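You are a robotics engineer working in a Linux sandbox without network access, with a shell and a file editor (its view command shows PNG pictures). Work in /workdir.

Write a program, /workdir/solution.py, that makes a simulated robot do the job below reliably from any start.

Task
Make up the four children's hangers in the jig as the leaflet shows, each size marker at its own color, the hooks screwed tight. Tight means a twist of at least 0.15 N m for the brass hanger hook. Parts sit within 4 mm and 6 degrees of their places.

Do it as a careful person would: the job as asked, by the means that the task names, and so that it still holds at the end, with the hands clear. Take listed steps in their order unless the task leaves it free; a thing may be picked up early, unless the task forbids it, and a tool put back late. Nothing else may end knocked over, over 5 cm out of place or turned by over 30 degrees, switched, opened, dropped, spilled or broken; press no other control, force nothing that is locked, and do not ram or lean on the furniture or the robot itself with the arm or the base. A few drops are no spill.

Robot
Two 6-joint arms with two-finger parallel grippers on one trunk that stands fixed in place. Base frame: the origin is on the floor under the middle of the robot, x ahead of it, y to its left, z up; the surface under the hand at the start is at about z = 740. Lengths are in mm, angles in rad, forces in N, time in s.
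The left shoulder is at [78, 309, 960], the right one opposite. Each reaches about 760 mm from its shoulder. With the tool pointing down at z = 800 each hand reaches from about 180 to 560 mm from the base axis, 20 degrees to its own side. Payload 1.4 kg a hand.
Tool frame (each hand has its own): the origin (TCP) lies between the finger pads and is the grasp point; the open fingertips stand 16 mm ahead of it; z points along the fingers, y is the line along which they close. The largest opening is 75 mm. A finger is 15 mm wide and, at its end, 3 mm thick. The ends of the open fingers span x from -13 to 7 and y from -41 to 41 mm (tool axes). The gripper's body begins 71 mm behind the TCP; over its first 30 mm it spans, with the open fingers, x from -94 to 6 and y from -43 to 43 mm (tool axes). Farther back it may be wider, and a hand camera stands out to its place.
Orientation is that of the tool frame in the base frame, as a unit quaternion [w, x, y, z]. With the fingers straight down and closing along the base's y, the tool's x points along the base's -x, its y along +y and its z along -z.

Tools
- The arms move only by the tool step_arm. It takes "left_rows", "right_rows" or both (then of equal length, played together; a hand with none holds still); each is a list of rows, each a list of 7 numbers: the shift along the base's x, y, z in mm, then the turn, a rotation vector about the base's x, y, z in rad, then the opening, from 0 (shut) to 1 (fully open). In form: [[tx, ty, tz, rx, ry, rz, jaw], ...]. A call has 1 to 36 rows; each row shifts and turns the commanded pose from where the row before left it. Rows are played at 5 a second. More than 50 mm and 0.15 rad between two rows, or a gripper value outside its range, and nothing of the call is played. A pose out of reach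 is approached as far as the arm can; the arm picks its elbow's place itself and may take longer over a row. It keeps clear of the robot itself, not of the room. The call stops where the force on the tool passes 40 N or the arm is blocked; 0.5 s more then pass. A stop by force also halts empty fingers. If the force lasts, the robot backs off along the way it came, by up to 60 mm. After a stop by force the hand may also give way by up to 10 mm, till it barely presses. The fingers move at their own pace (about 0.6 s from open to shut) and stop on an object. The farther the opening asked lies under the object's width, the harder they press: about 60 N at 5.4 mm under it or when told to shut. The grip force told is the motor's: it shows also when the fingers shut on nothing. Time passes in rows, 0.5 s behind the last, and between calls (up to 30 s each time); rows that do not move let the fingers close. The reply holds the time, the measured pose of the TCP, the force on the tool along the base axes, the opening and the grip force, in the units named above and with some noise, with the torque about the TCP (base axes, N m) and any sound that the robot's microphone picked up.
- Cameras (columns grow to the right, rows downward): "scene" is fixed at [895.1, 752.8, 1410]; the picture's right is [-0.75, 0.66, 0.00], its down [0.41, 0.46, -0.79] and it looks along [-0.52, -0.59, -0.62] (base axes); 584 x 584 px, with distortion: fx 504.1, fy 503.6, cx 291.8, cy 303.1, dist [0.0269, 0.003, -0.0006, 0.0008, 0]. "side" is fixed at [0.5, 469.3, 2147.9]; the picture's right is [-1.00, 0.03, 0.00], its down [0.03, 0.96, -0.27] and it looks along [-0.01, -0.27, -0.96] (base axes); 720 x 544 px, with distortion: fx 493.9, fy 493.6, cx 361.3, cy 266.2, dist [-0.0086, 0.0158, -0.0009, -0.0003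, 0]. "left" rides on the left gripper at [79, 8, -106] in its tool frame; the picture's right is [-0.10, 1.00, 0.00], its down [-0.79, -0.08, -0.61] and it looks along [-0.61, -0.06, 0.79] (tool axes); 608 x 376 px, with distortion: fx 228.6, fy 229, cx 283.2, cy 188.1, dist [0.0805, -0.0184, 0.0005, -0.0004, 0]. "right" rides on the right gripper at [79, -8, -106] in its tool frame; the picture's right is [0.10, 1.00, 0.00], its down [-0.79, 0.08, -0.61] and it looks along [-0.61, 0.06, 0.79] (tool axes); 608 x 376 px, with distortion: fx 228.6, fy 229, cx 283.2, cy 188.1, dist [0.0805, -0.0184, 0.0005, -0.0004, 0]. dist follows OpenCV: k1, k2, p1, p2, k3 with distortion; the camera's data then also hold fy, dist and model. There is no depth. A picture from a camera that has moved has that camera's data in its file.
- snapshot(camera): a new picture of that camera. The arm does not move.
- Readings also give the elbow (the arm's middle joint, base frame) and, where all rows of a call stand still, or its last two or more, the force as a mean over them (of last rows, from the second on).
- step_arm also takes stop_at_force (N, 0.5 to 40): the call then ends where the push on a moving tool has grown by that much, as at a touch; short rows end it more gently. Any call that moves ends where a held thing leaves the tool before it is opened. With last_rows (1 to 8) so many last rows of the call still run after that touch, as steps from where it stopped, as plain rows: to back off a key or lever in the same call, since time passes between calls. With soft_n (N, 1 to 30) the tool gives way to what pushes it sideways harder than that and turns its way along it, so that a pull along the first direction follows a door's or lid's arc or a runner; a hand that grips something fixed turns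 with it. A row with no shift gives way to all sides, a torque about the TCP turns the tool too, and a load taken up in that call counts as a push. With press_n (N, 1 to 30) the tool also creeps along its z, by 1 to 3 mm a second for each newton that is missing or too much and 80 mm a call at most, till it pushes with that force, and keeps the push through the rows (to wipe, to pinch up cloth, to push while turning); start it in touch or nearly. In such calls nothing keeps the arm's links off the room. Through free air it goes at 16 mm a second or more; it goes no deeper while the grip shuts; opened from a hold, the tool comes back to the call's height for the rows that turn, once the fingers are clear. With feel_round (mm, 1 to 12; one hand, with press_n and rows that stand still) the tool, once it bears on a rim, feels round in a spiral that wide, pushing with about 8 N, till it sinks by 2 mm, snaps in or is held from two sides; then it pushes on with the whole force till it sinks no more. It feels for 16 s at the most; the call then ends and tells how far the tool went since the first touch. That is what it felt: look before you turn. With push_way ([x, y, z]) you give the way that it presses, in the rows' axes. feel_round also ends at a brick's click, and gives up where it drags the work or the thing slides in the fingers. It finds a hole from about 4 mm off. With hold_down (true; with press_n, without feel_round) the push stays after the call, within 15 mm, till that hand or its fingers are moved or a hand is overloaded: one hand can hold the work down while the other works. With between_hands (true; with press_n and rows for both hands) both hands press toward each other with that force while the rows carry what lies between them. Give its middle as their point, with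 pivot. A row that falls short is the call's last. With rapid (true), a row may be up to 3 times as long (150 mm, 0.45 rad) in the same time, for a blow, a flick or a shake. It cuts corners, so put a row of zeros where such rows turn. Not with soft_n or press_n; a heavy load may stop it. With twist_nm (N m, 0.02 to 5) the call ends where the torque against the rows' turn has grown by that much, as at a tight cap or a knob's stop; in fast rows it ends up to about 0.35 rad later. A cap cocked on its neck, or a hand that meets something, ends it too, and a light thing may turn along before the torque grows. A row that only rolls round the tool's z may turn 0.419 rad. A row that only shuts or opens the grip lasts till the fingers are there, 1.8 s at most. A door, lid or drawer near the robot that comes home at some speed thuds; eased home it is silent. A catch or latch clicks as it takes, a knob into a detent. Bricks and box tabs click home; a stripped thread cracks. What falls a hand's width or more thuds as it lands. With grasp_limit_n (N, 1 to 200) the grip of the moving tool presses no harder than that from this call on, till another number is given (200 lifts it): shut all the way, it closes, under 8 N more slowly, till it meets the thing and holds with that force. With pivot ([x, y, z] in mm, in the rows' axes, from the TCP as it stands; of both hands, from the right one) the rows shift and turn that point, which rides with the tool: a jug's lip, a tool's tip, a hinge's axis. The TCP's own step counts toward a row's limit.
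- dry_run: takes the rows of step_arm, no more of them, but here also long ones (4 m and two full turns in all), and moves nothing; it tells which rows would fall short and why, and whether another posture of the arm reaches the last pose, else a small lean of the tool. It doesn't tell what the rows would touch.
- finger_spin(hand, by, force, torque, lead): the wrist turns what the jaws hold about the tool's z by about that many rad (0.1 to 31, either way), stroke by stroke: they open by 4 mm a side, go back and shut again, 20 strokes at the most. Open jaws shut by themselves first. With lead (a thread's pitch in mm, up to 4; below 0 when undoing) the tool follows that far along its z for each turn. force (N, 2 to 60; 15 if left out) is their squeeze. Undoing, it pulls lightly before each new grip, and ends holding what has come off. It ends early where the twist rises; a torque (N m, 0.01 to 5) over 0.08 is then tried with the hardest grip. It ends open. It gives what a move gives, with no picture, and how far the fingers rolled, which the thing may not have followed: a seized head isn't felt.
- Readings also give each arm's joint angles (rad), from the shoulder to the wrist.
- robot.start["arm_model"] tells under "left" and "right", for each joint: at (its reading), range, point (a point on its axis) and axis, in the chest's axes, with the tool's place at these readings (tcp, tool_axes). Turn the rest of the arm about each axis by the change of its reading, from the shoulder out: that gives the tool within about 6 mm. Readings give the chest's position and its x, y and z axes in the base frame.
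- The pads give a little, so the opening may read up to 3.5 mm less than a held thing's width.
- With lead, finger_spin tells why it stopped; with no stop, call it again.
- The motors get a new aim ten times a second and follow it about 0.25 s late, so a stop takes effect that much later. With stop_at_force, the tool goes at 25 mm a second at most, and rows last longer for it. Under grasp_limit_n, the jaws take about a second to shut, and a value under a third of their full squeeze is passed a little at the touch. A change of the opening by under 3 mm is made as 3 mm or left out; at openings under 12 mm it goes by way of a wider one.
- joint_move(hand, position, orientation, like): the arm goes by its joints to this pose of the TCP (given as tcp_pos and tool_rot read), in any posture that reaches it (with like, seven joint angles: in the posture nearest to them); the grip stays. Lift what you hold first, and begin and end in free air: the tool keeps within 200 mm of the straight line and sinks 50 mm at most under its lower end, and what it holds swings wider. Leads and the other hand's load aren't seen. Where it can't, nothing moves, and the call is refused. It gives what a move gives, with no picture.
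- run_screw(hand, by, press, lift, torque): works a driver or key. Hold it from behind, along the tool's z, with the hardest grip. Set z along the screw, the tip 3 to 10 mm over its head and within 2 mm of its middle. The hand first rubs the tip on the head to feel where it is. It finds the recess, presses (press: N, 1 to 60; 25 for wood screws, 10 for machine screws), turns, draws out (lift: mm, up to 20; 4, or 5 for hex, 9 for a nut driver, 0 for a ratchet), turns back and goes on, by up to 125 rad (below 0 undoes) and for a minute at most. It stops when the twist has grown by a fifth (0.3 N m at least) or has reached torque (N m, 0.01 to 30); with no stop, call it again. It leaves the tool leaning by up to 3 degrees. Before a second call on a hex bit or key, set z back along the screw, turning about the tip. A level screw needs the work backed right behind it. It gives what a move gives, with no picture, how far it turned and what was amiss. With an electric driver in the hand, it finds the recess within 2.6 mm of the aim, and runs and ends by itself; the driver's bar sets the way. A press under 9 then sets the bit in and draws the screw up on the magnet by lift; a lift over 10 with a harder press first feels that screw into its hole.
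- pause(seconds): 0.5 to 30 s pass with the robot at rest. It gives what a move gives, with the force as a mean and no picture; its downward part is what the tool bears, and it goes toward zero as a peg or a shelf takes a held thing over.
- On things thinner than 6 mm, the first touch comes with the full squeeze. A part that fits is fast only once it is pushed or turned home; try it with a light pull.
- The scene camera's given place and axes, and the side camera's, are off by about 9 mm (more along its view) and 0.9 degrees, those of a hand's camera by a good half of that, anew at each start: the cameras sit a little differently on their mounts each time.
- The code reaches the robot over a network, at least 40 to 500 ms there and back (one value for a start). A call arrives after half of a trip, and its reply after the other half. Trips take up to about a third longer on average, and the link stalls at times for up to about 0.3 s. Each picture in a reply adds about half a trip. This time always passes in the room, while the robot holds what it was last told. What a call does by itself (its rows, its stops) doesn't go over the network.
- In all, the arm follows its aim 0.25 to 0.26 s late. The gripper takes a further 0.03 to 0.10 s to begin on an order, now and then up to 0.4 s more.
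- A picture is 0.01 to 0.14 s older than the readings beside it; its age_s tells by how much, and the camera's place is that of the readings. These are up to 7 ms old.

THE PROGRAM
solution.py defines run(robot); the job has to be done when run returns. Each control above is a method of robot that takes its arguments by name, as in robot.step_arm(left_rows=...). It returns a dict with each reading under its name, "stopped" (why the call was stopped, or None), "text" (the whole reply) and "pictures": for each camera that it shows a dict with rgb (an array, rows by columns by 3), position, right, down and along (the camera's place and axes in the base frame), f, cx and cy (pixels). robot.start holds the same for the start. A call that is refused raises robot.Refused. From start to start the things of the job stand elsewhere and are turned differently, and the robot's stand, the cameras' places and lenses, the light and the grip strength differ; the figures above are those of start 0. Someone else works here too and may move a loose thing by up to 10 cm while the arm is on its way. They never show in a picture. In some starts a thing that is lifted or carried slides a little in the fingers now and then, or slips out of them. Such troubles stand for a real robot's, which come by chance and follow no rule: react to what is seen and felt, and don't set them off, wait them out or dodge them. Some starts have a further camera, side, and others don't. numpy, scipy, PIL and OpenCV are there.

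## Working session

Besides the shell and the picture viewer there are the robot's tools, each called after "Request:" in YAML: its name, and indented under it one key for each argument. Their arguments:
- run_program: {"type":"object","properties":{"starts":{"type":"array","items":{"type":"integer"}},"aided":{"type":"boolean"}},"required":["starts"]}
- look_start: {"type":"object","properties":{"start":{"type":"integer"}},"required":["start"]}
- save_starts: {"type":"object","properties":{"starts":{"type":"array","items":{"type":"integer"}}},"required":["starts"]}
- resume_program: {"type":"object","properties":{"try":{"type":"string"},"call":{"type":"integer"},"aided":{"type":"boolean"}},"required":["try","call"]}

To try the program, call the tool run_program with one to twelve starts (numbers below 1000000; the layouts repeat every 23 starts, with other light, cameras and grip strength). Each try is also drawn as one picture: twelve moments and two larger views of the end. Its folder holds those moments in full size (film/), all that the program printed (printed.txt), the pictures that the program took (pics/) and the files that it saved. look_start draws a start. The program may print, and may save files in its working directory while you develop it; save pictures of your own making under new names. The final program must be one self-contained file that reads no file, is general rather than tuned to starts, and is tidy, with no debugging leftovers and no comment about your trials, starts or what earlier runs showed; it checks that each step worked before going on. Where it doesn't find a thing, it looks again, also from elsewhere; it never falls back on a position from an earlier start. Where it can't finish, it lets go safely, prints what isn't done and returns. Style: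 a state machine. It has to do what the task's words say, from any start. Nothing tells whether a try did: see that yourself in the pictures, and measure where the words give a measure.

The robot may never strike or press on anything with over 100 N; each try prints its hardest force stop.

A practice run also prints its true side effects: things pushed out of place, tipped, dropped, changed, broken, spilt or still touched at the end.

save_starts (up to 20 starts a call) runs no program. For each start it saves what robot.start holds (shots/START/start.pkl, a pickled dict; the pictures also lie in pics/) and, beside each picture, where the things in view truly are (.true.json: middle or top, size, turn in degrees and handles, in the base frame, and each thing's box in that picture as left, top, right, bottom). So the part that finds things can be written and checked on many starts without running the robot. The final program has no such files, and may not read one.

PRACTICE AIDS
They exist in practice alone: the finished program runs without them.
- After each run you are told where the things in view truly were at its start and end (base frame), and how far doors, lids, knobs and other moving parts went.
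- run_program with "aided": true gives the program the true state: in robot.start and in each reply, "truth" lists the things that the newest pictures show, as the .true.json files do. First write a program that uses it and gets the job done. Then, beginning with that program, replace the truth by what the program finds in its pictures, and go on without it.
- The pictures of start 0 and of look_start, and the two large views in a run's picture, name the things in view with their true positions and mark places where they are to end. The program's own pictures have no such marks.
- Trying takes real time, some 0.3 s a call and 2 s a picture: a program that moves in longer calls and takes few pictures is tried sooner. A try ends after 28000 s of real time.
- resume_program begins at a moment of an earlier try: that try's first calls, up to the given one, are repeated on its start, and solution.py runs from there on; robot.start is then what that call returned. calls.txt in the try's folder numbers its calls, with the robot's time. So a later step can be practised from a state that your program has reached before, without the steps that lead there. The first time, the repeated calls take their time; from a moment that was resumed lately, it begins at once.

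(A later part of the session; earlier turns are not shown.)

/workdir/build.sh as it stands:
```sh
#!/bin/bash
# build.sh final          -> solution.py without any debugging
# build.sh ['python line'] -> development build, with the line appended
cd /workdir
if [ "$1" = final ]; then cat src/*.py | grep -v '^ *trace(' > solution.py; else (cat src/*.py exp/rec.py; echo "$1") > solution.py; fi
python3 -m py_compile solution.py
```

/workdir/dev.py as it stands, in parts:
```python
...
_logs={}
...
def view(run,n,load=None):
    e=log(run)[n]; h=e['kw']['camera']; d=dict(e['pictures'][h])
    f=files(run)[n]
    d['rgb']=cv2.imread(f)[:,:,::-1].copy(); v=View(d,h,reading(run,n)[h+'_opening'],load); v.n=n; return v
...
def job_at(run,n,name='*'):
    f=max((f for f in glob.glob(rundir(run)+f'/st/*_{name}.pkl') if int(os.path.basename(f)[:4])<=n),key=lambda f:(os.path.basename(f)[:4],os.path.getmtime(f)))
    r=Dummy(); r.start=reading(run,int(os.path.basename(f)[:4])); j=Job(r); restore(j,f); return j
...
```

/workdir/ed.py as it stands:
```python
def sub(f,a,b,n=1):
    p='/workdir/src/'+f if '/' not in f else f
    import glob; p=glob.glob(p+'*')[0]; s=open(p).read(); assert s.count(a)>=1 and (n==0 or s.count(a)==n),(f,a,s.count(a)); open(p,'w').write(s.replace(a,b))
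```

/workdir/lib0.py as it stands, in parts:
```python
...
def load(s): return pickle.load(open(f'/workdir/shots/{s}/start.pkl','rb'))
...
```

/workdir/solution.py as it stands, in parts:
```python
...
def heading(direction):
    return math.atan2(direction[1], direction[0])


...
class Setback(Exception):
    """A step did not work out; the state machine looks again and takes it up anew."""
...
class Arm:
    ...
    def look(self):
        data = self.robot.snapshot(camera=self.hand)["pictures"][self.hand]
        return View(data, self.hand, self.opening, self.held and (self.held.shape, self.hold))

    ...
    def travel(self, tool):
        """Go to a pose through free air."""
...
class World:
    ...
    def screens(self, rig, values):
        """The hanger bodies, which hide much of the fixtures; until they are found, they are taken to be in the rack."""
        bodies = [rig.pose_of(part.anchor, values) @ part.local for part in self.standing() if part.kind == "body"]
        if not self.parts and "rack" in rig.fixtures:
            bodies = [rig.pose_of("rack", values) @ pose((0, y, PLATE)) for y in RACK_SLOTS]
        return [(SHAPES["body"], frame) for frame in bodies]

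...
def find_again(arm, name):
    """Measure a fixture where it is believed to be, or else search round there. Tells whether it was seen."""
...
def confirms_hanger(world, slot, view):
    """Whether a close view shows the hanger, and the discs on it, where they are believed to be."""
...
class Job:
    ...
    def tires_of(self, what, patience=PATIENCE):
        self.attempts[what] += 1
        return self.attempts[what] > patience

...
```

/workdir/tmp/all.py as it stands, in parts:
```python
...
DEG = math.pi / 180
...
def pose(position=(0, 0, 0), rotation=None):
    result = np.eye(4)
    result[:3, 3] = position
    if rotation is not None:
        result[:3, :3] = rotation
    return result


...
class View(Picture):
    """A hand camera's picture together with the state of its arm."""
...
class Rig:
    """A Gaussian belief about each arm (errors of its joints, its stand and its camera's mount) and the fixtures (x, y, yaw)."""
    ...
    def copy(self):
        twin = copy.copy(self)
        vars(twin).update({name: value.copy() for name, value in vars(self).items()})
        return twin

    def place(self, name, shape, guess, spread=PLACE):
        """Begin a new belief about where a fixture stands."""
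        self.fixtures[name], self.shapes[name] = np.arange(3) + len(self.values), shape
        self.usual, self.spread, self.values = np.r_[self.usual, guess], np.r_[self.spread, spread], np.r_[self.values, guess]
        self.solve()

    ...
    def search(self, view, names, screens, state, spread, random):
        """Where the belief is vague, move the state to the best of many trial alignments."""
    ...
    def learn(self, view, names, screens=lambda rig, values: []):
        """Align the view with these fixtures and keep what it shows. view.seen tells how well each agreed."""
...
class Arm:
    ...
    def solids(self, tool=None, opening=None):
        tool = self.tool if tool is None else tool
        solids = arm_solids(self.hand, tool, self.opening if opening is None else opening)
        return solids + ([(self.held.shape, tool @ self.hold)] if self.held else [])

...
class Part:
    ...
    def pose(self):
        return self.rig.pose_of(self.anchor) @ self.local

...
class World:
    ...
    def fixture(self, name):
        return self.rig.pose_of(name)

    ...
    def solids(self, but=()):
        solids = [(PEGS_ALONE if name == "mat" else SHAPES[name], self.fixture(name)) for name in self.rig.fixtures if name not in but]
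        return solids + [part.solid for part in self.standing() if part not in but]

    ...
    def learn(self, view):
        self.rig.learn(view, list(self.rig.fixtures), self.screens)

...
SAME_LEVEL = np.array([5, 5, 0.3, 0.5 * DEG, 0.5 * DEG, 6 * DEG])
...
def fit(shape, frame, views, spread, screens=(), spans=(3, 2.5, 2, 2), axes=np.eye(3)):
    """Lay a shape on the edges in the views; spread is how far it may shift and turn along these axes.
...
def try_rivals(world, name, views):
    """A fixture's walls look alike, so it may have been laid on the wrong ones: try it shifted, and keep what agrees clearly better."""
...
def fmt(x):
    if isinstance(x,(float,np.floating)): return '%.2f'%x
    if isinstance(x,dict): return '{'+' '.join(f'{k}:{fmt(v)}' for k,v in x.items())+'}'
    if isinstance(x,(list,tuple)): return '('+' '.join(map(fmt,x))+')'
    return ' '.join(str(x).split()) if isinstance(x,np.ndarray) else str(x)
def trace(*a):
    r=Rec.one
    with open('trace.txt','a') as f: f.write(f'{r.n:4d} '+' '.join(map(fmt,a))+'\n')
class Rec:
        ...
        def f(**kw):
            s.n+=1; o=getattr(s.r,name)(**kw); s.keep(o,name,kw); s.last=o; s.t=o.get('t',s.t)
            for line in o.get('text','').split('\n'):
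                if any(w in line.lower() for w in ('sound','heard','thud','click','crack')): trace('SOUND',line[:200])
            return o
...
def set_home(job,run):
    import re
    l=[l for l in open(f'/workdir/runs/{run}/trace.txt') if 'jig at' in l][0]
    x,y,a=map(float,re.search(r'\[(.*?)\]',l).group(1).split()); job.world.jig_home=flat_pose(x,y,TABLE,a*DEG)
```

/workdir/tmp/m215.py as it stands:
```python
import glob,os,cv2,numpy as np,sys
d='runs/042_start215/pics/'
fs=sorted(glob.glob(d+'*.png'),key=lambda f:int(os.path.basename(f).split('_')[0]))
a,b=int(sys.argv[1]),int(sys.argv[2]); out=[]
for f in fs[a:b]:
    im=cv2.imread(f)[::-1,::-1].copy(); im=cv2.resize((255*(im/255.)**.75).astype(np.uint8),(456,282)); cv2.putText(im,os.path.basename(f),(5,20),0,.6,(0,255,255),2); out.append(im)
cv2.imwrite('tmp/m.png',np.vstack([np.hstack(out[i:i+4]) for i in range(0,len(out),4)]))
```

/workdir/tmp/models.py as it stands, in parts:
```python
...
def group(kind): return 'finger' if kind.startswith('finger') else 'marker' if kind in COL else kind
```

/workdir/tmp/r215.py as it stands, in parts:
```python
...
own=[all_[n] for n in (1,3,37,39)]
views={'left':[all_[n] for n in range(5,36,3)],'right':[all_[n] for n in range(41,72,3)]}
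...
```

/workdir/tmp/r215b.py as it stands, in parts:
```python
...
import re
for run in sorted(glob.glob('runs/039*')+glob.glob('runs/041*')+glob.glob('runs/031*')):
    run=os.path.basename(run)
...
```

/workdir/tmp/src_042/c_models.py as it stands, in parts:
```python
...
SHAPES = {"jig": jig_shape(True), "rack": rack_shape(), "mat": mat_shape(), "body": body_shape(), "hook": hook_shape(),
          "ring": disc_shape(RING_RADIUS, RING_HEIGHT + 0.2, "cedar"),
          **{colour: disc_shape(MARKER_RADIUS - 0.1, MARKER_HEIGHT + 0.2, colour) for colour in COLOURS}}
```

View /workdir/tmp/m.png

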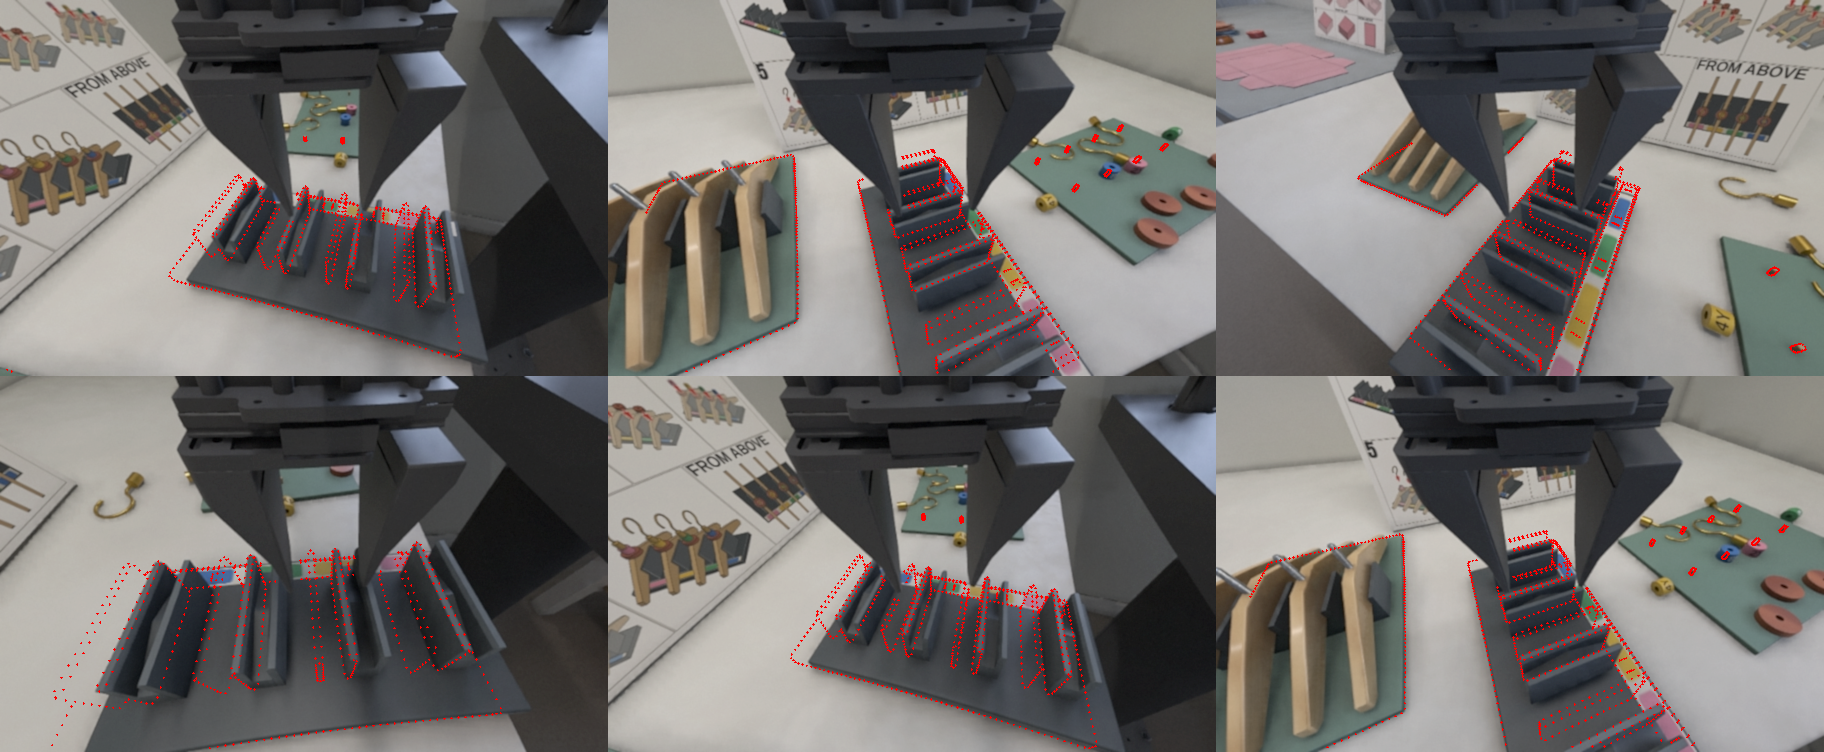

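```bash
cd /workdir && cat > tmp/r215c.py <<'E'
exec(open('/workdir/dev.py').read())
d='runs/042_start215/pics/'
def V(f,op):
    if isinstance(f,int): f=glob.glob(d+'%03d_*t.png'%f)[0]
    c=json.load(open(f[:-3]+'json')); c['rgb']=cv2.imread(f)[:,:,::-1].copy(); return View(c,'left' if 'left' in f else 'right',op)
J=lambda name='jig': w.rig.values[w.rig.fixtures[name]]/(1,1,DEG)
for seed in (48,49,50,51,52,53):
    j=job_at('043_start215',72); w=j.world
    vars(w.rig).update(pickle.load(open('tmp/rig215.pkl','rb'))); View.numbers=itertools.count(seed)
    w.rig.place('jig',SHAPES['jig'],(384,225,2.6*DEG),Rig.PLACE/2)
    vs=[V(n,42) for n in (114,117,119)]
    for v in vs: w.learn(v)
    print(J(),[fmt(v.seen) for v in vs])
    try_rivals(w,'jig',vs); print('  ->',J(),[fmt(v.seen) for v in vs])
E
python3 -c "exec(open('tmp/r215c.py').read())"; grep -n "^WALLS\|^SLOTS\|^RACK_SLOTS\|WALLS =" src/*.py; grep -n "def jig_shape\|def rack_shape" -A14 src/c_models.py
```

```text
[397.7 225.    2.7] ['{jig:0.42 mat:0.90}', '{jig:0.43 rack:0.96 mat:0.70}', '{jig:0.48 rack:1.00 mat:0.91}']
rivals jig (0.44 0.51 0.39 0.30 0.22 0.22 0.32 0.21 0.18 0.21 0.20 0.19 0.20) [-23.7 0. 0.1 -0.1 -0.1 -0. ]
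  -> [397.7 225.    2.7] ['{jig:0.42 mat:0.90}', '{jig:0.43 rack:0.96 mat:0.70}', '{jig:0.48 rack:1.00 mat:0.91}']
[382.8 224.1   2.7] ['{jig:0.29 mat:0.90}', '{jig:0.79 rack:0.95 mat:0.70}', '{jig:0.79 rack:1.00 mat:0.89}']
rivals jig (0.75 0.38 0.31 0.37 0.25 0.36 0.32 0.39 0.37 0.45 0.42 0.37 0.36) [-0.2 0. 0.3 -0.1 0.1 -0. ]
  -> [382.8 224.1   2.7] ['{jig:0.29 mat:0.90}', '{jig:0.79 rack:0.95 mat:0.70}', '{jig:0.79 rack:1.00 mat:0.89}']
[382.8 224.    2.8] ['{jig:0.47 mat:0.89}', '{jig:0.78 rack:0.95 mat:0.70}', '{jig:0.80 rack:1.00 mat:0.91}']
rivals jig (0.76 0.39 0.32 0.37 0.26 0.36 0.31 0.39 0.37 0.45 0.42 0.37 0.36) [-0. 0. 0.2 -0.1 -0.1 -0.1]
  -> [382.8 224.    2.8] ['{jig:0.47 mat:0.89}', '{jig:0.78 rack:0.95 mat:0.70}', '{jig:0.80 rack:1.00 mat:0.91}']
[397.7 225.    2.7] ['{jig:0.42 mat:0.91}', '{jig:0.43 rack:0.96 mat:0.69}', '{jig:0.48 rack:1.00 mat:0.91}']
rivals jig (0.44 0.51 0.40 0.31 0.22 0.22 0.32 0.21 0.18 0.21 0.20 0.19 0.20) [-23.7 0. 0.1 -0.1 -0.1 -0. ]
  -> [397.7 225.    2.7] ['{jig:0.42 mat:0.91}', '{jig:0.43 rack:0.96 mat:0.69}', '{jig:0.48 rack:1.00 mat:0.91}']
[397.7 225.    2.7] ['{jig:0.42 mat:0.90}', '{jig:0.43 rack:0.96 mat:0.68}', '{jig:0.48 rack:1.00 mat:0.91}']
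rivals jig (0.44 0.51 0.40 0.30 0.22 0.22 0.32 0.21 0.18 0.21 0.20 0.19 0.21) [-23.7 0. 0.1 -0.1 -0.1 -0. ]
  -> [397.7 225.    2.7] ['{jig:0.42 mat:0.90}', '{jig:0.43 rack:0.96 mat:0.68}', '{jig:0.48 rack:1.00 mat:0.91}']
[382.8 224.1   2.8] ['{jig:0.58 mat:0.89}', '{jig:0.79 rack:0.95 mat:0.70}', '{jig:0.80 rack:1.00 mat:0.91}']
rivals jig (0.76 0.39 0.32 0.37 0.26 0.36 0.31 0.39 0.37 0.45 0.42 0.37 0.36) [ 0. 0. 0.1 -0.1 -0.1 -0. ]
  -> [382.8 224.1   2.8] ['{jig:0.58 mat:0.89}', '{jig:0.79 rack:0.95 mat:0.70}', '{jig:0.80 rack:1.00 mat:0.91}']
src/c_models.py:26:SLOTS = (-99.0, -33.0, 33.0, 99.0)
src/c_models.py:27:RACK_SLOTS = (-60.0, -20.0, 20.0, 60.0)
src/c_models.py:30:JIG_PLATE, JIG_TOP, WALLS = 15.7, 62.0, 24.0
45:def jig_shape(strip):
46-    """The strip with the colour patches lies on the -y side; without it the jig looks the same both ways round."""
47-    pieces = [box(-139.7, 139.7, -69.4, 69.4, 0, 15, "dark", 5)]
48-    drawn, patches = [], [Marks.rectangle(-135.2, 135.2, -67.15, -46.7, 15, "light", 5)]
49-    for x in SLOTS:
50-        for side in (-1, 1):
51-            a, b = sorted((x + side * 7.8, x + side * 11.9))
52-            pieces.append(box(a, b, -42, 42, 15, 61, "wall", 6))
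53-            drawn.append(Marks.rectangle(a, b, -42, 42, 61, "any", 6))
54-            patches.append(Marks.line((x + side * 27.1, -62, 15), (x + side * 27.1, -52, 15), EX * side, "dark", 2.5))
55-    return Shape(pieces, drawn + patches * strip)
56-
57-
58:def rack_shape():
59-    return Shape([box(-141.7, 141.7, -85, 85, 0, 6.3, "mat", 5)] + [box(-30, 30, y - 11, y + 11, 6.3, 45, None) for y in RACK_SLOTS])
60-
61-
62-def mat_shape():
63-    peg = lathe([(2.15, 6.5), (2.15, 16)], "wood", sides=8).corners
64-    return Shape([box(-105.1, 105.1, -135.2, 135.2, 0, 6.5, "mat", 5)] + [Piece(peg + (x, y, 0), "wood", 2) for x, y in PEGS])
65-
66-
67-def body_shape():
68-    half = [(0, 34.6), (0, 60.6), (22, 60.6), (128.8, 14), (128.8, 3.5), (119.8, 0)]
69-    halves = [slab([(side * x, z) for x, z in half], 10.3, "wood") for side in (-1, 1)]
70-    return Shape(halves + [lathe([(3, 60.6), (3, STUD_TOP)], None, sides=12)])
71-
72-
```

```bash
cd /workdir && cat > tmp/e2.py <<'E'
from ed import sub
sub('h_p','''for length in (-24, -16, -8, 8, 16, 24)]''','''for length in range(-25, 26, 2)]''')
sub('h_p','''SAME_LEVEL, screens, (4, 3, 2)) for shift''','''SAME_LEVEL, screens, (2.5, 2)) for shift''')
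E
PYTHONPATH=. python3 tmp/e2.py; sed -i "s/    try_rivals(w,'jig',vs); print('  ->'/    t=time.time(); try_rivals(w,'jig',vs); print(time.time()-t,'  ->'/" tmp/r215c.py; python3 -c "exec(open('tmp/r215c.py').read())"
```

```text
[397.7 225.    2.7] ['{jig:0.42 mat:0.90}', '{jig:0.43 rack:0.96 mat:0.70}', '{jig:0.48 rack:1.00 mat:0.91}']
rivals jig (0.44 0.36 0.51 0.51 0.73 0.27 0.39 0.28 0.25 0.28 0.29 0.31 0.32 0.36 0.38 0.26 0.27 0.23 0.23 0.23 0.23 0.23 0.23 0.25 0.26 0.35 0.24 0.17 0.21 0.17 0.20 0.19 0.18 0.19 0.18 0.21 0.21 0.22 0.22 0.40 0.41 0.22 0.25 0.21 0.21 0.19 0.18 0.18 0.19 0.1
1.5194056034088135   -> [378.6 224.1   2.8] ['{jig:0.71 mat:0.90}', '{jig:0.79 rack:0.95 mat:0.68}', '{jig:0.80 rack:1.00 mat:0.90}']
[382.8 224.1   2.7] ['{jig:0.29 mat:0.90}', '{jig:0.79 rack:0.95 mat:0.70}', '{jig:0.79 rack:1.00 mat:0.89}']
rivals jig (0.75 0.34 0.35 0.35 0.43 0.25 0.29 0.28 0.26 0.32 0.35 0.45 0.42 0.66 0.59 0.33 0.33 0.28 0.25 0.29 0.26 0.34 0.28 0.42 0.30 0.30 0.24 0.36 0.38 0.35 0.39 0.38 0.38 0.39 0.39 0.43 0.44 0.45 0.48 0.71 0.70 0.46 0.47 0.43 0.41 0.38 0.37 0.36 0.37 0.3
1.3448688983917236   -> [382.8 224.1   2.7] ['{jig:0.29 mat:0.90}', '{jig:0.79 rack:0.95 mat:0.70}', '{jig:0.79 rack:1.00 mat:0.89}']
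[382.8 224.    2.8] ['{jig:0.47 mat:0.89}', '{jig:0.78 rack:0.95 mat:0.70}', '{jig:0.80 rack:1.00 mat:0.91}']
rivals jig (0.76 0.32 0.37 0.32 0.45 0.25 0.30 0.28 0.26 0.31 0.34 0.44 0.44 0.69 0.63 0.31 0.34 0.28 0.25 0.29 0.27 0.35 0.29 0.42 0.32 0.30 0.25 0.36 0.39 0.35 0.39 0.38 0.38 0.39 0.39 0.43 0.45 0.46 0.48 0.72 0.72 0.46 0.48 0.43 0.41 0.37 0.37 0.36 0.37 0.3
1.384688377380371   -> [382.8 224.    2.8] ['{jig:0.47 mat:0.89}', '{jig:0.78 rack:0.95 mat:0.70}', '{jig:0.80 rack:1.00 mat:0.91}']
[397.7 225.    2.7] ['{jig:0.42 mat:0.91}', '{jig:0.43 rack:0.96 mat:0.69}', '{jig:0.48 rack:1.00 mat:0.91}']
rivals jig (0.44 0.36 0.51 0.51 0.73 0.27 0.39 0.28 0.25 0.28 0.29 0.31 0.32 0.36 0.38 0.26 0.27 0.23 0.23 0.23 0.23 0.23 0.23 0.25 0.26 0.35 0.24 0.17 0.21 0.17 0.20 0.19 0.18 0.19 0.18 0.21 0.21 0.22 0.22 0.40 0.41 0.22 0.25 0.21 0.21 0.19 0.19 0.18 0.19 0.1
1.5186965465545654   -> [378.6 224.1   2.8] ['{jig:0.71 mat:0.90}', '{jig:0.79 rack:0.95 mat:0.68}', '{jig:0.80 rack:1.00 mat:0.90}']
[397.7 225.    2.7] ['{jig:0.42 mat:0.90}', '{jig:0.43 rack:0.96 mat:0.68}', '{jig:0.48 rack:1.00 mat:0.91}']
rivals jig (0.44 0.36 0.51 0.51 0.73 0.27 0.39 0.28 0.25 0.28 0.29 0.31 0.32 0.36 0.38 0.26 0.27 0.23 0.23 0.23 0.23 0.23 0.23 0.25 0.26 0.35 0.24 0.17 0.21 0.17 0.20 0.19 0.18 0.19 0.18 0.21 0.21 0.22 0.22 0.40 0.41 0.21 0.25 0.21 0.21 0.18 0.18 0.18 0.19 0.2
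1.5203454494476318   -> [378.6 224.1   2.8] ['{jig:0.71 mat:0.89}', '{jig:0.79 rack:0.96 mat:0.68}', '{jig:0.80 rack:1.00 mat:0.90}']
[382.8 224.1   2.8] ['{jig:0.58 mat:0.89}', '{jig:0.79 rack:0.95 mat:0.70}', '{jig:0.80 rack:1.00 mat:0.91}']
rivals jig (0.76 0.32 0.37 0.31 0.46 0.25 0.31 0.28 0.26 0.31 0.34 0.44 0.46 0.68 0.65 0.31 0.35 0.28 0.26 0.29 0.27 0.35 0.29 0.42 0.33 0.30 0.25 0.36 0.39 0.35 0.39 0.38 0.38 0.39 0.39 0.43 0.45 0.46 0.48 0.72 0.72 0.46 0.48 0.43 0.41 0.38 0.37 0.36 0.37 0.3
1.3505120277404785   -> [382.8 224.1   2.8] ['{jig:0.58 mat:0.89}', '{jig:0.79 rack:0.95 mat:0.70}', '{jig:0.80 rack:1.00 mat:0.91}']
```

```bash
cd /workdir && sed -n 1,175p src/l_mount.py
```

```text
# ======================================================================================
# Putting a hanger together
# ======================================================================================

# Heights of the parts' origins over the body's foot when they are home.
SEATS = {"body": 0.0, "ring": BODY_TOP + 4.2, **dict.fromkeys(COLOURS, BODY_TOP + 16.7), "hook": BODY_TOP + 24.8}
HOPS = [(0, 0)] + [tuple(level(angle * DEG)[:2] * radius) for radius, angles in (
    (2.0, (180, 0, 240, 300, 60, 120)), (3.7, (180, 0, 210, 330, 150, 30, 270, 90, 240, 300, 60, 120))) for angle in angles]
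DRAG = 2.5  # so far a hanger may have been dragged before it is measured anew
TWIST = 0.27  # well over the 0.15 N m asked, as the reading is rough
IN_SLOT = np.array([4, 4, 2, 3 * DEG, 3 * DEG, 2 * DEG])
ROCKED = np.array([8, 8, 4, 5 * DEG, 5 * DEG, 2 * DEG])


def as_one(parts):
    """Parts as one shape, and its pose."""
    frame = parts[0].pose
    return Group([(part.shape, inverse(frame) @ part.pose) for part in parts]), frame


def measure_hanger(world, slot, views, spread=IN_SLOT):
    """Move a hanger to where the views show it. Gives the share of its edges that agree."""
    parts, screens = world.stack(slot), world.solids(world.stack(slot))
    shape, before = as_one(parts)
    frame, agreed = best_fit(shape, before, views, spread, screens, (3, 2, 2))
    if agreed < 0.55 and len(views) > 1:
        starts = [nudge(before, np.r_[2 * rock, 0, 0, 0, rock * DEG, 0]) for rock in (-12, -8, -4, 4, 8, 12)]
        rocked = max((best_fit(shape, start, views, ROCKED, screens, (3, 2, 2)) for start in starts), key=lambda result: result[1])
        frame, agreed = rocked if rocked[1] > agreed + 0.15 else (frame, agreed)
    if agreed > 0.35:
        for part in parts:
            part.put(frame @ inverse(before) @ part.pose)
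    trace("  hanger", slot, agreed, "moved", apply(frame, EZ * STUD_TOP) - apply(before, EZ * STUD_TOP), "off", slot_error(world, slot) / [1, 1, 1, DEG, DEG, DEG])
    return agreed


def confirms_hanger(world, slot, view):
    """Whether a close view shows the hanger, and the discs on it, where they are believed to be."""
    parts, screens = world.stack(slot), world.solids(world.stack(slot))
    shape, before = as_one(parts)
    frame, agreed = fit(shape, before, [view], IN_SLOT / 8, screens, (3, 2, 2))
    for part in parts if (agreed or 0) > 0.35 else []:
        part.put(frame @ inverse(before) @ part.pose)
    on_top = fit(*as_one(parts[1:3]), [view], IN_SLOT / 8, screens, (2, 2))[1] if parts[1:] else None
    trace("  close", slot, agreed, on_top)
    return (agreed or 0) > 0.3 and (on_top is None or on_top > 0.3)


def is_askew(world, slot, length, angle):
    error = slot_error(world, slot)
    return norm(error[:3]) > length or norm(error[3:]) > angle * DEG


def slot_error(world, slot):
    """How the hanger is off its place, at the height of the stud's tip."""
    body = world.stack(slot)[0].pose
    place = max(slot_poses(world, slot), key=lambda frame: frame[:3, 0] @ body[:3, 0])
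    return difference(place @ pose(EZ * STUD_TOP), body @ pose(EZ * STUD_TOP))


def look_at_hanger(arm, slot, sides=(-55, 0, 55)):
    return look_round(arm, apply(slot_poses(arm.world, slot)[0], EZ * 70), 185.0, sides)


def hold_over(arm, slot, height, doubtful=False):
    """Bring the held part over its place and measure it there. Gives the pose at which it is to meet that place.

    When in doubt, or when things do not show where they should, the jig and the hanger are measured anew first."""
    world, kind = arm.world, arm.held.kind

    def base():
        return world.fixture("jig") if kind == "body" else world.stack(slot)[0].pose

    for _ in range(3):
        if doubtful:
            back_off(arm, 25.0)
            find_again(arm, "jig")
            if kind != "body" and (measure_hanger(world, slot, look_at_hanger(arm, slot)) < 0.35 or is_askew(world, slot, 8.0, 5.0)):
                break
        planned = mounting_pose(arm, kind, arm.hold, slot)
        if planned is None:
            break
        local = inverse(base()) @ planned @ arm.hold
        arm.travel(shifted(planned, EZ * height))
        view = look_at_load(arm)
        doubtful = view.seen.get("jig", 1) < 0.25 if kind == "body" else not confirms_hanger(world, slot, view)
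        tool = base() @ local @ inverse(arm.hold)
        if not doubtful and apart(tool, planned)[1] < 5 * DEG:
            return tool
    for part in world.stack(slot):
        part.done = False
    raise Setback("the %s cannot be brought to its place" % kind)


def hop_to(arm, tool, hop, height):
    """Stand still over a pose, off it by so much toward the camera and to the side."""
    toward = unit(tool[:3, 0] * (1, 1, 0))
    above = shifted(tool, toward * hop[0] + np.cross(EZ, toward) * hop[1] + EZ * height)
    arm.line(above)
    arm.settle(above, 0.45)


def sink(arm, tool, depth):
    """Aim so far under the pose. Gives how far under it the hand has got."""
    arm.push(EZ * (tool[2, 3] - depth - arm.aim[2, 3]), 3.0, rest=1)
    return tool[2, 3] - arm.tool[2, 3]


def feel_down(arm, tool, depths):
    """Sink to these depths under a pose, one by one, until something bears the held part.

    Gives how far it has got, and how far it has skidded aside beyond the play of the hanger."""
    idle, start = arm.force[2], apply(arm.tool, arm.hold[:3, 3])
    for depth in depths:
        reached = sink(arm, tool, depth)
        trace("   feel", depth, reached, arm.force[2] - idle)
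        if depth - reached > min(4.5, 0.8 * depth) or arm.force[2] - idle > 5.0:
            break
    return reached, max(0.0, norm((apply(arm.tool, arm.hold[:3, 3]) - start)[:2]) - 2.0)


def lower_into_slot(arm, tool):
    near = shifted(tool, EZ * 4)
    arm.line(near, 5.0)
    arm.settle(near, 0.5, 3)
    depth = sink(arm, tool, 2.0)
    trace("  seated", arm.tool[:3, 3] - tool[:3, 3], arm.force)
    return depth


def seat_body(arm, slot):
    tool = hold_over(arm, slot, 48.0)
    for aside in (0, 2, -2, 4, -4):
        hop_to(arm, tool, (0, aside), 31.0)
        if sink(arm, tool, -18.0) > -22.0:
            lower_into_slot(arm, tool)
            let_go(arm, "jig", slot)
            return back_off(arm, 50.0)
        arm.push(EZ * 13)
    raise Setback("the body does not go into its slot")


def thread_disc(arm, slot):
    """Feel for the stud with the disc's hole, and slide the disc down it.

    The hanger is measured anew when the disc has stuck half way, which is beside the stud, or may have dragged it along."""
    kind = arm.held.kind
    home = STUD_TOP + SHAPES[kind].high[2] - SEATS[kind]
    for again, hops in enumerate((HOPS[:7], HOPS)):
        tool, dragged = hold_over(arm, slot, 32.0, again), 0.0
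        for hop in hops:
            hop_to(arm, tool, hop, 2.5)
            depth, skid = feel_down(arm, tool, (4.0, 7.0, 11.0, 16.0, home - 0.5))
            dragged += skid
            trace("  hop", np.array(hop), depth, arm.tool[:2, 3] - tool[:2, 3], arm.force, "skid", skid)
            if depth > home - 6.0:
                let_go(arm, "jig", slot, 12.0)
                return back_off(arm)
            sink(arm, tool, -4.0)
            if depth > 7.0 or dragged > DRAG:
                break
        sink(arm, tool, -15.0)
    raise Setback("the %s does not go onto the stud" % kind)


def lifts_hanger(arm, slot):
    """Raise the held hook a little and see whether the hanger's discs come along, as they do once the thread has taken."""
    before = arm.look()
    arm.push(EZ * (arm.tool[2, 3] + 11.0 - arm.aim[2, 3]), 4.0, rest=1)
    after = arm.look()
    arm.rig.refresh([before, after])
    before.mask_gripper(3)
    marks = before.visible(*as_one(arm.world.stack(slot)[1:]))
```

```bash
cd /workdir && python3 tmp/m215.py 72 96
```

```text
(no output)
```

View /workdir/tmp/m.png

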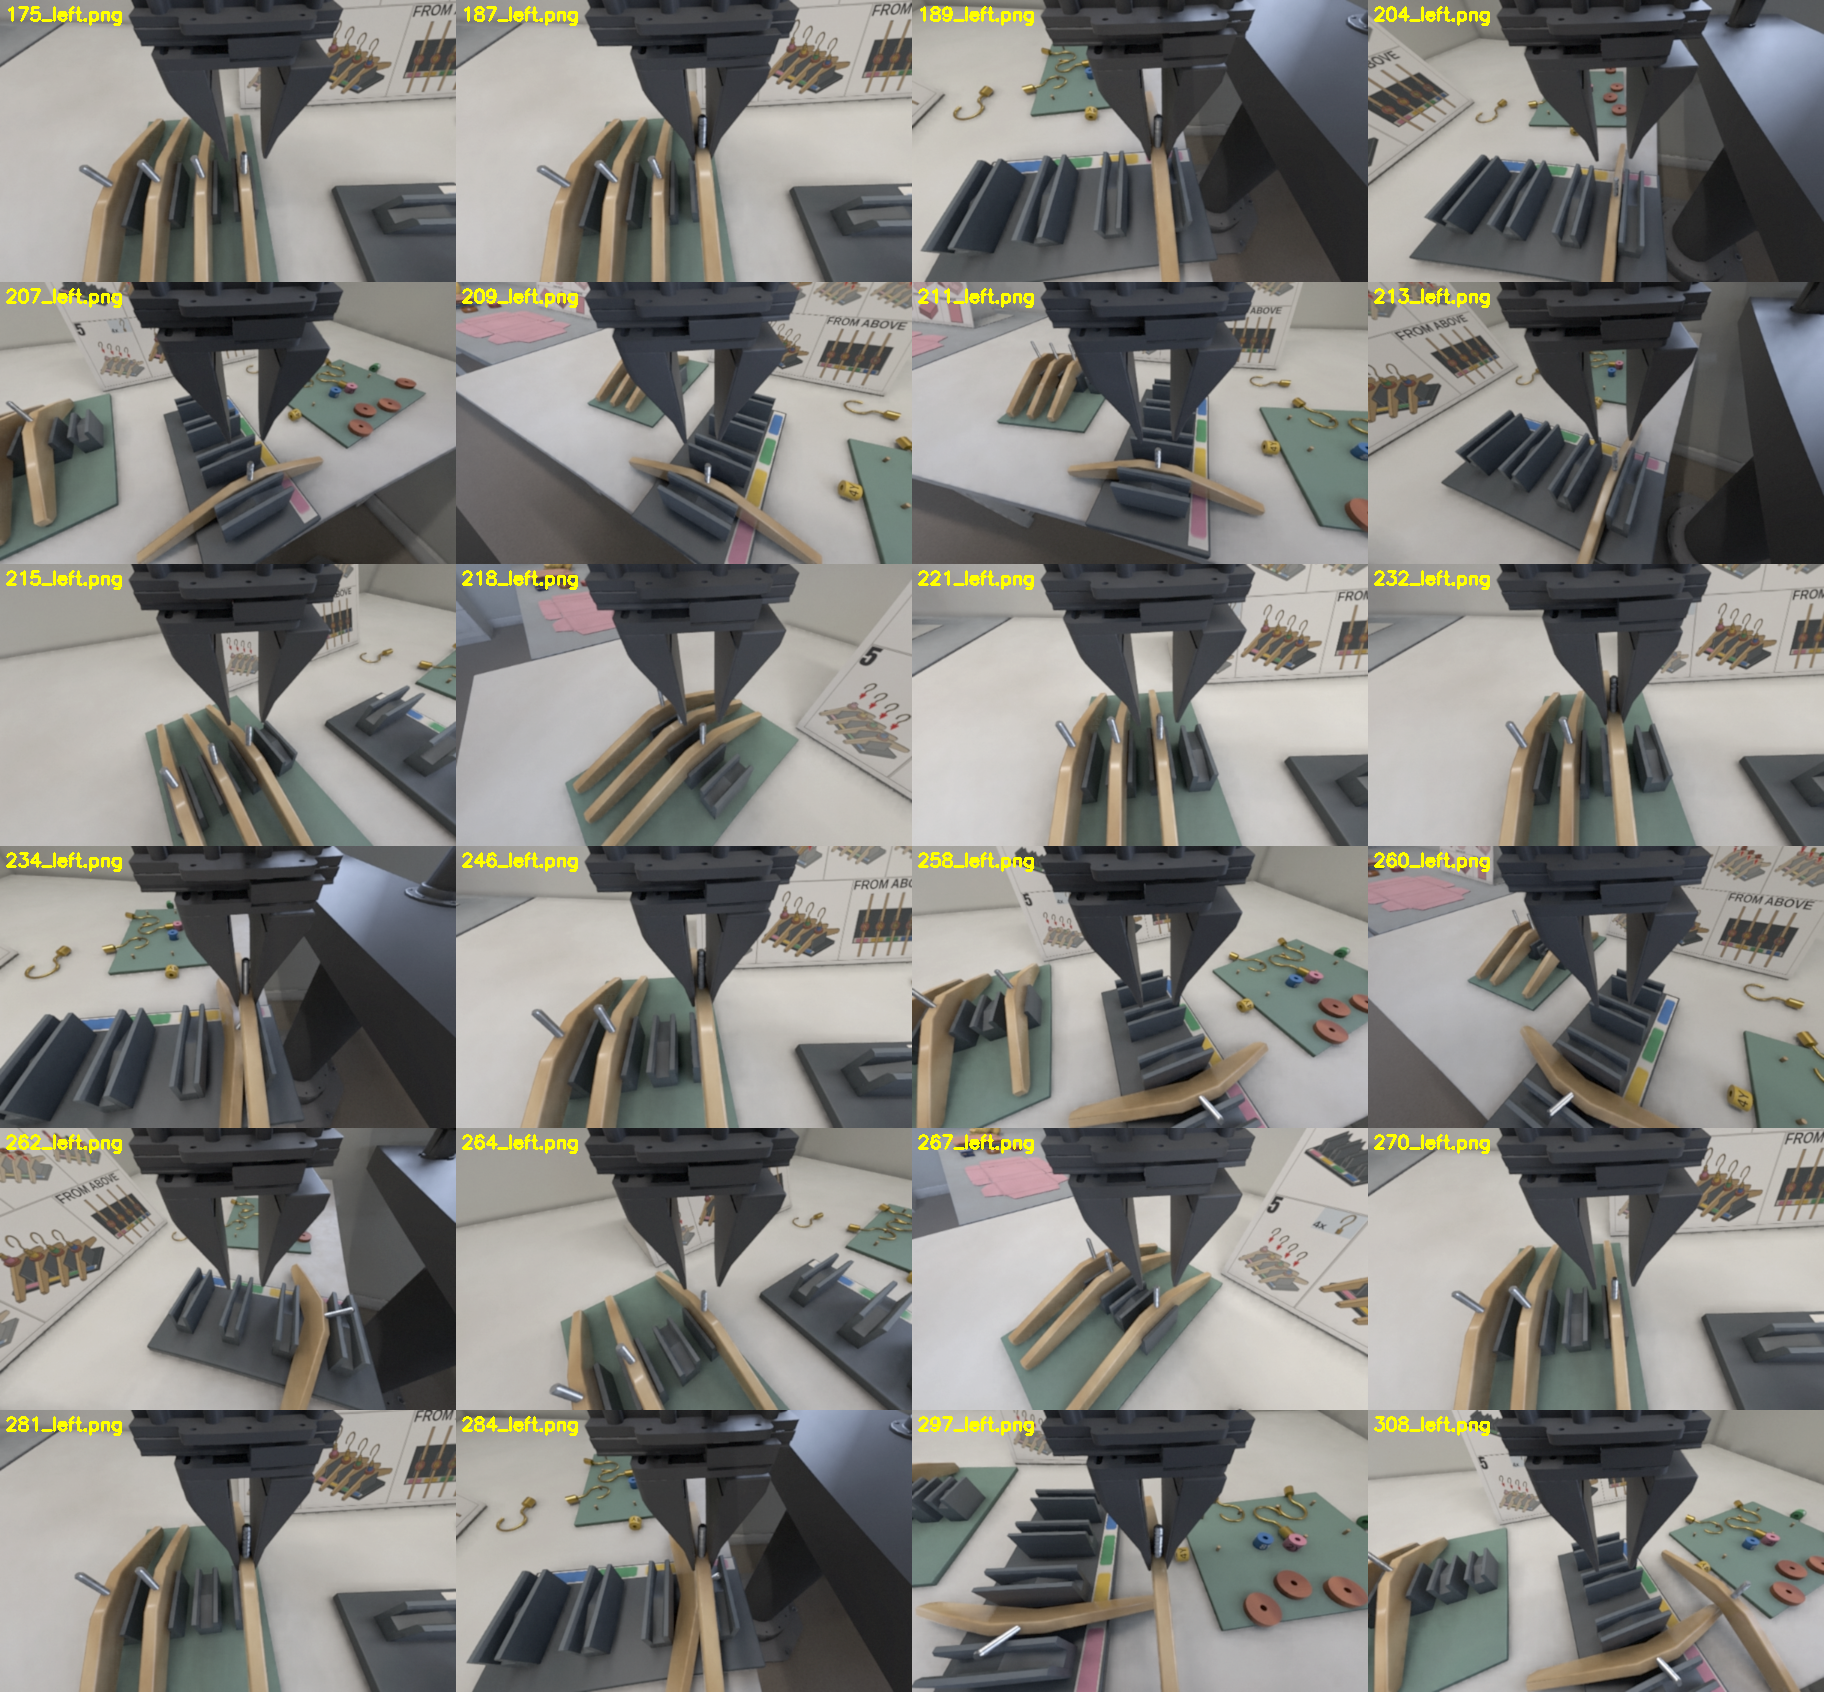

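```bash
cd /workdir && grep -n "def look_at_load" -A26 src/j_skills.py | cut -c1-200; python3 - <<'E'
import glob,re,numpy as np
vals=[]
for f in glob.glob('/workdir/runs/03[19]*/trace.txt')+glob.glob('/workdir/runs/04*/trace.txt'):
    L=open(f).read().split('\n'); kind=None; inm=False; row=[]
    for l in L:
        m=re.search(r'== (\w+)',l)
        if m: kind=m.group(1)
        if 'STATE' in l: inm='STATE mount' in l
        if inm and kind=='body':
            m=re.search(r'jig:([\d.]+)',l)
            if m and 'seen jig' not in l: row.append(float(m.group(1)))
    vals+=row
print(len(vals),np.sort(vals))
E
```

```text
64:def look_at_load(arm):
65-    """Measure how the held part sits in the fingers, allowing for its having slid. Gives the view."""
66-    view = arm.observe()
67-    view.mask_gripper(2, load=False)
68-    shape, frame, axes = arm.held.shape, view.tool @ arm.hold, view.tool[:3, :3]
69-    guesses = (AS_TAKEN, WIDE_SPANS[2:]), (SHIFTED, WIDE_SPANS[1:]), (SLID, WIDE_SPANS)
70-    fits = [fit(shape, frame, [view], spread, (), spans, axes) for spread, spans in guesses]
71-    if (fits[0][1] or 0) < 0.5:
72-        starts = [turned_about(frame, view.tool[:3, 3], turn(axes[:, 1] * angle * DEG)) for angle in (-12, 12, -25, 25)]
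73-        starts += [shifted(frame, axes @ shift) for shift in ((6, 0, 0), (-6, 0, 0), (4, 0, 5), (-4, 0, 5))]
74-        fits += [fit(shape, start, [view], SLID, (), WIDE_SPANS, axes) for start in starts]
75-    trace("  load", arm.held.kind, arm.opening, [(round(q or 0, 2), show_in(view.tool, frame, f)) for f, q in fits[:3]], len(fits))
76-
77-    def merit(result):
78-        """A change that shows little, as a shift along the camera's sight or a nod does, has to fit the better."""
79-        depths = [np.linalg.norm(apply(at, shape.core) - view.eye, axis=1) for at in (frame, result[0])]
80-        nod = abs(difference(frame, result[0])[3:] @ axes[:, 1]) / DEG
81-        return (result[1] or 0) + 0.08 * (result is fits[0]) - 0.045 * min(6.0, np.abs(depths[1] - depths[0]).mean() + nod / 4)
82-
83-    trace("   merits", [merit(result) for result in fits])
84-    frame, agreed = max(fits, key=merit)
85-    if (agreed or 0) < 0.3:
86-        raise Setback("the %s does not sit in the fingers as it should" % arm.held.kind)
87-    arm.hold = inverse(view.tool) @ frame
88-    view.load = shape, arm.hold
89-    view.mask_gripper(3)
90-    return view
0 []
```

```bash
cd /workdir && cat > tmp/r215d.py <<'E'
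exec(open('/workdir/dev.py').read())
import re
def trace(*a): pass
for run in sorted(glob.glob('runs/039*')+glob.glob('runs/041*')+glob.glob('runs/031*')):
    run=os.path.basename(run); inm=False; ns=[]
    for l in open(f'runs/{run}/trace.txt'):
        if 'STATE' in l: inm='STATE mount' in l
        if inm and 'load body' in l: ns.append(int(l.split()[0]))
    row=[]
    for n in ns[:4]:
        try:
            res=[]
            for sh in ((0,0,0),(19.7,0,0),(0,15,0)):
                j=job_at(run,n,'mount'); w=j.world; a=j.left
                v=view(run,n,(a.held.shape,a.hold))
                w.rig.shapes['jig']=SHAPES['jig']
                w.learn(v)
                res.append(v.seen.get('jig',-1) if not any(sh) else fit(SHAPES['jig'],w.fixture('jig')@pose(sh),[v],SAME_LEVEL/5,w.solids(['jig']),(3,2))[1] or 0.)
            row.append(res)
        except Exception as e: row.append(repr(e)[:20])
    print(run,fmt(row)); _logs.clear()
E
python3 -c "exec(open('tmp/r215d.py').read())"
```

```text
031_start46 ((0.75 0.39 0.41) (0.73 0.38 0.37) (0.74 0.29 0.37) (0.78 0.26 0.37))
031_start48 ((0.76 0.36 0.43) (0.78 0.37 0.40) (0.69 0.38 0.37) (0.76 0.43 0.41))
031_start53 ((0.76 0.37 0.44) (0.69 0.33 0.44) (0.73 0.39 0.35) (0.71 0.24 0.42))
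031_start54 ((0.76 0.44 0.41) (0.72 0.40 0.39) (0.78 0.44 0.37) (0.77 0.45 0.37))
031_start57 ((0.79 0.40 0.40) (0.73 0.38 0.36) (0.75 0.38 0.36) (0.78 0.32 0.34))
031_start58 ((0.79 0.42 0.45) (0.81 0.42 0.46) (0.80 0.47 0.43) (0.74 0.44 0.41))
031_start60 ((0.89 0.45 0.42) (0.88 0.45 0.45) (0.78 0.42 0.42) (0.84 0.41 0.40))
031_start61 ((0.80 0.40 0.38) (0.79 0.38 0.36) (0.79 0.36 0.37) (0.86 0.33 0.35))
031_start62 ((0.86 0.44 0.53) (0.83 0.43 0.48) (0.81 0.45 0.47) (0.85 0.42 0.50))
031_start63 ((0.81 0.39 0.38) (0.80 0.41 0.39) (0.78 0.37 0.35) (0.77 0.35 0.35))
031_start64 ((0.81 0.42 0.44) (0.80 0.45 0.42) (0.81 0.45 0.40) (0.73 0.45 0.39))
031_start66 ((0.82 0.42 0.40) (0.80 0.43 0.42) (0.73 0.38 0.33) (0.81 0.37 0.38))
039_start161 ((0.69 0.38 0.35) (0.64 0.35 0.31) (0.72 0.39 0.31) (0.71 0.32 0.32))
039_start162 ((0.77 0.41 0.34) (0.77 0.37 0.35) (0.77 0.37 0.34) (0.75 0.35 0.33))
039_start169 ((0.67 0.39 0.39) (0.66 0.36 0.37) (0.66 0.40 0.36) (0.66 0.36 0.39))
039_start172 ((0.74 0.41 0.39) (0.80 0.40 0.40) (0.73 0.38 0.38) (0.71 0.35 0.31))
039_start179 ((0.81 0.43 0.43) (0.81 0.42 0.45) (0.80 0.43 0.41) (0.82 0.46 0.42))
039_start180 ((0.79 0.39 0.45) (0.66 0.35 0.40) (0.74 0.42 0.42) (0.75 0.40 0.46))
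039_start183 ((0.60 0.49 0.39) (0.83 0.42 0.37) (0.80 0.30 0.39) (0.82 0.40 0.36))
039_start192 ((0.65 0.40 0.39) (0.76 0.36 0.41) (0.67 0.37 0.39) (0.73 0.38 0.37))
041_start165 ((0.68 0.37 0.39) (0.76 0.37 0.39) (0.66 0.33 0.34) (0.67 0.37 0.36))
041_start166 ((0.72 0.43 0.49) (0.83 0.44 0.46) (0.82 0.46 0.44) (0.77 0.44 0.46))
041_start170 ((0.66 0.45 0.47) (0.83 0.45 0.43) (0.84 0.46 0.43) (0.81 0.47 0.41))
041_start175 ((0.79 0.43 0.37) (0.77 0.40 0.36) (0.76 0.36 0.38) (0.86 0.35 0.38))
```

```bash
cd /workdir && cat > tmp/e3.py <<'E'
from ed import sub
sub('h_p''','''SHAPES[name], world.solids([name]) + ([] if world.parts else world.screens(world.rig, None))''','''SHAPES[name], world.solids([name])''')
sub('h_p','''[a or 0.0 for _, a in fits], show''','''fits[0][1], agreed, show''')
sub('l_','''        doubtful = view.seen.get("jig", 1) < 0.25 if kind == "body" else not confirms_hanger(world, slot, view)
''','''        if kind == "body":
            doubtful = view.seen.get("jig", 1) < (0.25 if doubtful else 0.55)
        else:
            doubtful = not confirms_hanger(world, slot, view)
''')
sub('m_','''            raise Setback("the colour patches are not to be seen")
''','''            raise Setback("the colour patches are not to be seen")
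        try_rivals(world, "jig", views["left"][::2])
''')
sub('m_','''        if not seen:
            for gone''','''        if not seen and not self.tires_of(("unseen", part.kind, slot), 1):
            find_again(self.left, "jig")
            return self.check
        if not seen:
            for gone''')
sub('m_','''                    own += [arm.look()] * (arm.jaw > 0)
                    arm.travel(tool)
''','''                    if arm.jaw > 0:
                        own.append(arm.look())
                    arm.travel(tool)
''')
E
PYTHONPATH=. python3 tmp/e3.py && cat > tmp/r215e.py <<'E'
exec(open('tmp/r215.py').read().split("print(better_jig")[0])
# a false lock all through the survey, and no views at all
f=w.fixture('jig')@pose((19.7,0,0))
for v in views['left']: v.give=v.give.copy()
old=w.rig.fixtures['jig']
w.rig.place('jig',SHAPES['jig'],(f[0,3],f[1,3],heading(f[:3,0])))
try_rivals(w,'jig',views['left'][::2]); print(J())
try_rivals(w,'jig',[]); try_rivals(w,'mat',views['right'][:3]); try_rivals(w,'rack',views['left'][:3]); print(J())
E
python3 -c "exec(open('tmp/r215e.py').read())" | grep -v "found\|stock" | cut -c1-200; ./build.sh final && python3 -m pyflakes solution.py; diff tmp/final_042.py solution.py; awk 'length>150' solution.py | wc -l
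```

```text
rivals jig 0.70 0.70 [ 0.1 -0.2 -0.1 -0. -0. -0. ]
survey (pink yellow green blue) 254.00 ({jig:0.68 rack:0.98} {jig:0.63 rack:0.96} {jig:0.83 rack:0.84 mat:0.81} {jig:0.76 rack:0.84 mat:0.79} {jig:0.68 rack:1.00 mat:0.77} {mat:0.76})
body [510. 413. 795.] 0 0.83 | body [506. 452. 795.] 0 0.85 | body [503. 492. 795.] 0 0.80 | body [499. 532. 795.] 0 0.73 | ring [ 357. -123.  753.] 0 0.90 | ring [365. -68. 753.] 0 0.89 | ring [ 395.
[416.5 216.5  10.8]
['{jig:0.68 rack:0.98}', '{jig:0.75 rack:0.94 mat:0.85}', '{jig:0.77 rack:0.97 mat:0.76}', '{rack:0.94}', '{jig:0.63 rack:0.96}', '{jig:0.62 rack:0.78 mat:0.62}', '{jig:0.76 mat:0.77}', '{jig:0.82 mat
rivals jig 0.40 0.75 [-19.5 -0.1 0.1 -0.1 -0.1 0. ]
[416.7 216.4  10.8]
rivals jig None None [0. 0. 0. 0. 0. 0.]
rivals mat 0.85 0.85 [-0.2 -0.1 -0. -0. -0. 0. ]
rivals rack 0.97 0.97 [-0. 0.3 -0.7 0.2 0.3 0.1]
[416.7 216.4  10.8]
1429a1430,1441
> def try_rivals(world, name, views):
>     """A fixture's walls look alike, so it may have been laid on the wrong ones: try it shifted, and keep what agrees clearly better."""
>     shape, screens = SHAPES[name], world.solids([name])
>     shifts = [np.zeros(3)] + [axis * length for axis in (EX, EY) for length in range(-25, 26, 2)]
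>     fits = [fit(shape, world.fixture(name) @ pose(shift), views, SAME_LEVEL, screens, (2.5, 2)) for shift in shifts]
>     frame, agreed = max(fits, key=lambda result: result[1] or 0.0)
>     if (agreed or 0.0) > max(0.45, (fits[0][1] or 0.0) + 0.08):
>         world.rig.place(name, shape, (frame[0, 3], frame[1, 3], heading(frame[:3, 0])), Rig.PLACE / 10)
>         for view in views:
>             world.learn(view)
> 
> 
2014,2016c2026,2029
<     if views and np.median([view.seen.get(name, 0) for view in views]) > 0.42:
<         return True
<     return find_fixture(arm.world, name, views, (before[1, 3] - 150, before[1, 3] + 150))
---
>     there = bool(views) and np.median([view.seen.get(name, 0) for view in views]) > 0.42
>     found = there or find_fixture(arm.world, name, views, (before[1, 3] - 150, before[1, 3] + 150))
>     try_rivals(arm.world, name, views)
>     return found
2507c2520,2523
<         doubtful = view.seen.get("jig", 1) < 0.25 if kind == "body" else not confirms_hanger(world, slot, view)
---
>         if kind == "body":
>             doubtful = view.seen.get("jig", 1) < (0.25 if doubtful else 0.55)
>         else:
>             doubtful = not confirms_hanger(world, slot, view)
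2778c2794,2795
<                     own += [arm.look()] * (arm.jaw > 0)
---
>                     if arm.jaw > 0:
>                         own.append(arm.look())
2804a2822
>         try_rivals(world, "jig", views["left"][::2])
2948a2967,2969
>         if not seen and not self.tires_of(("unseen", part.kind, slot), 1):
>             find_again(self.left, "jig")
>             return self.check
0
python3.13: No module named pyflakes
```

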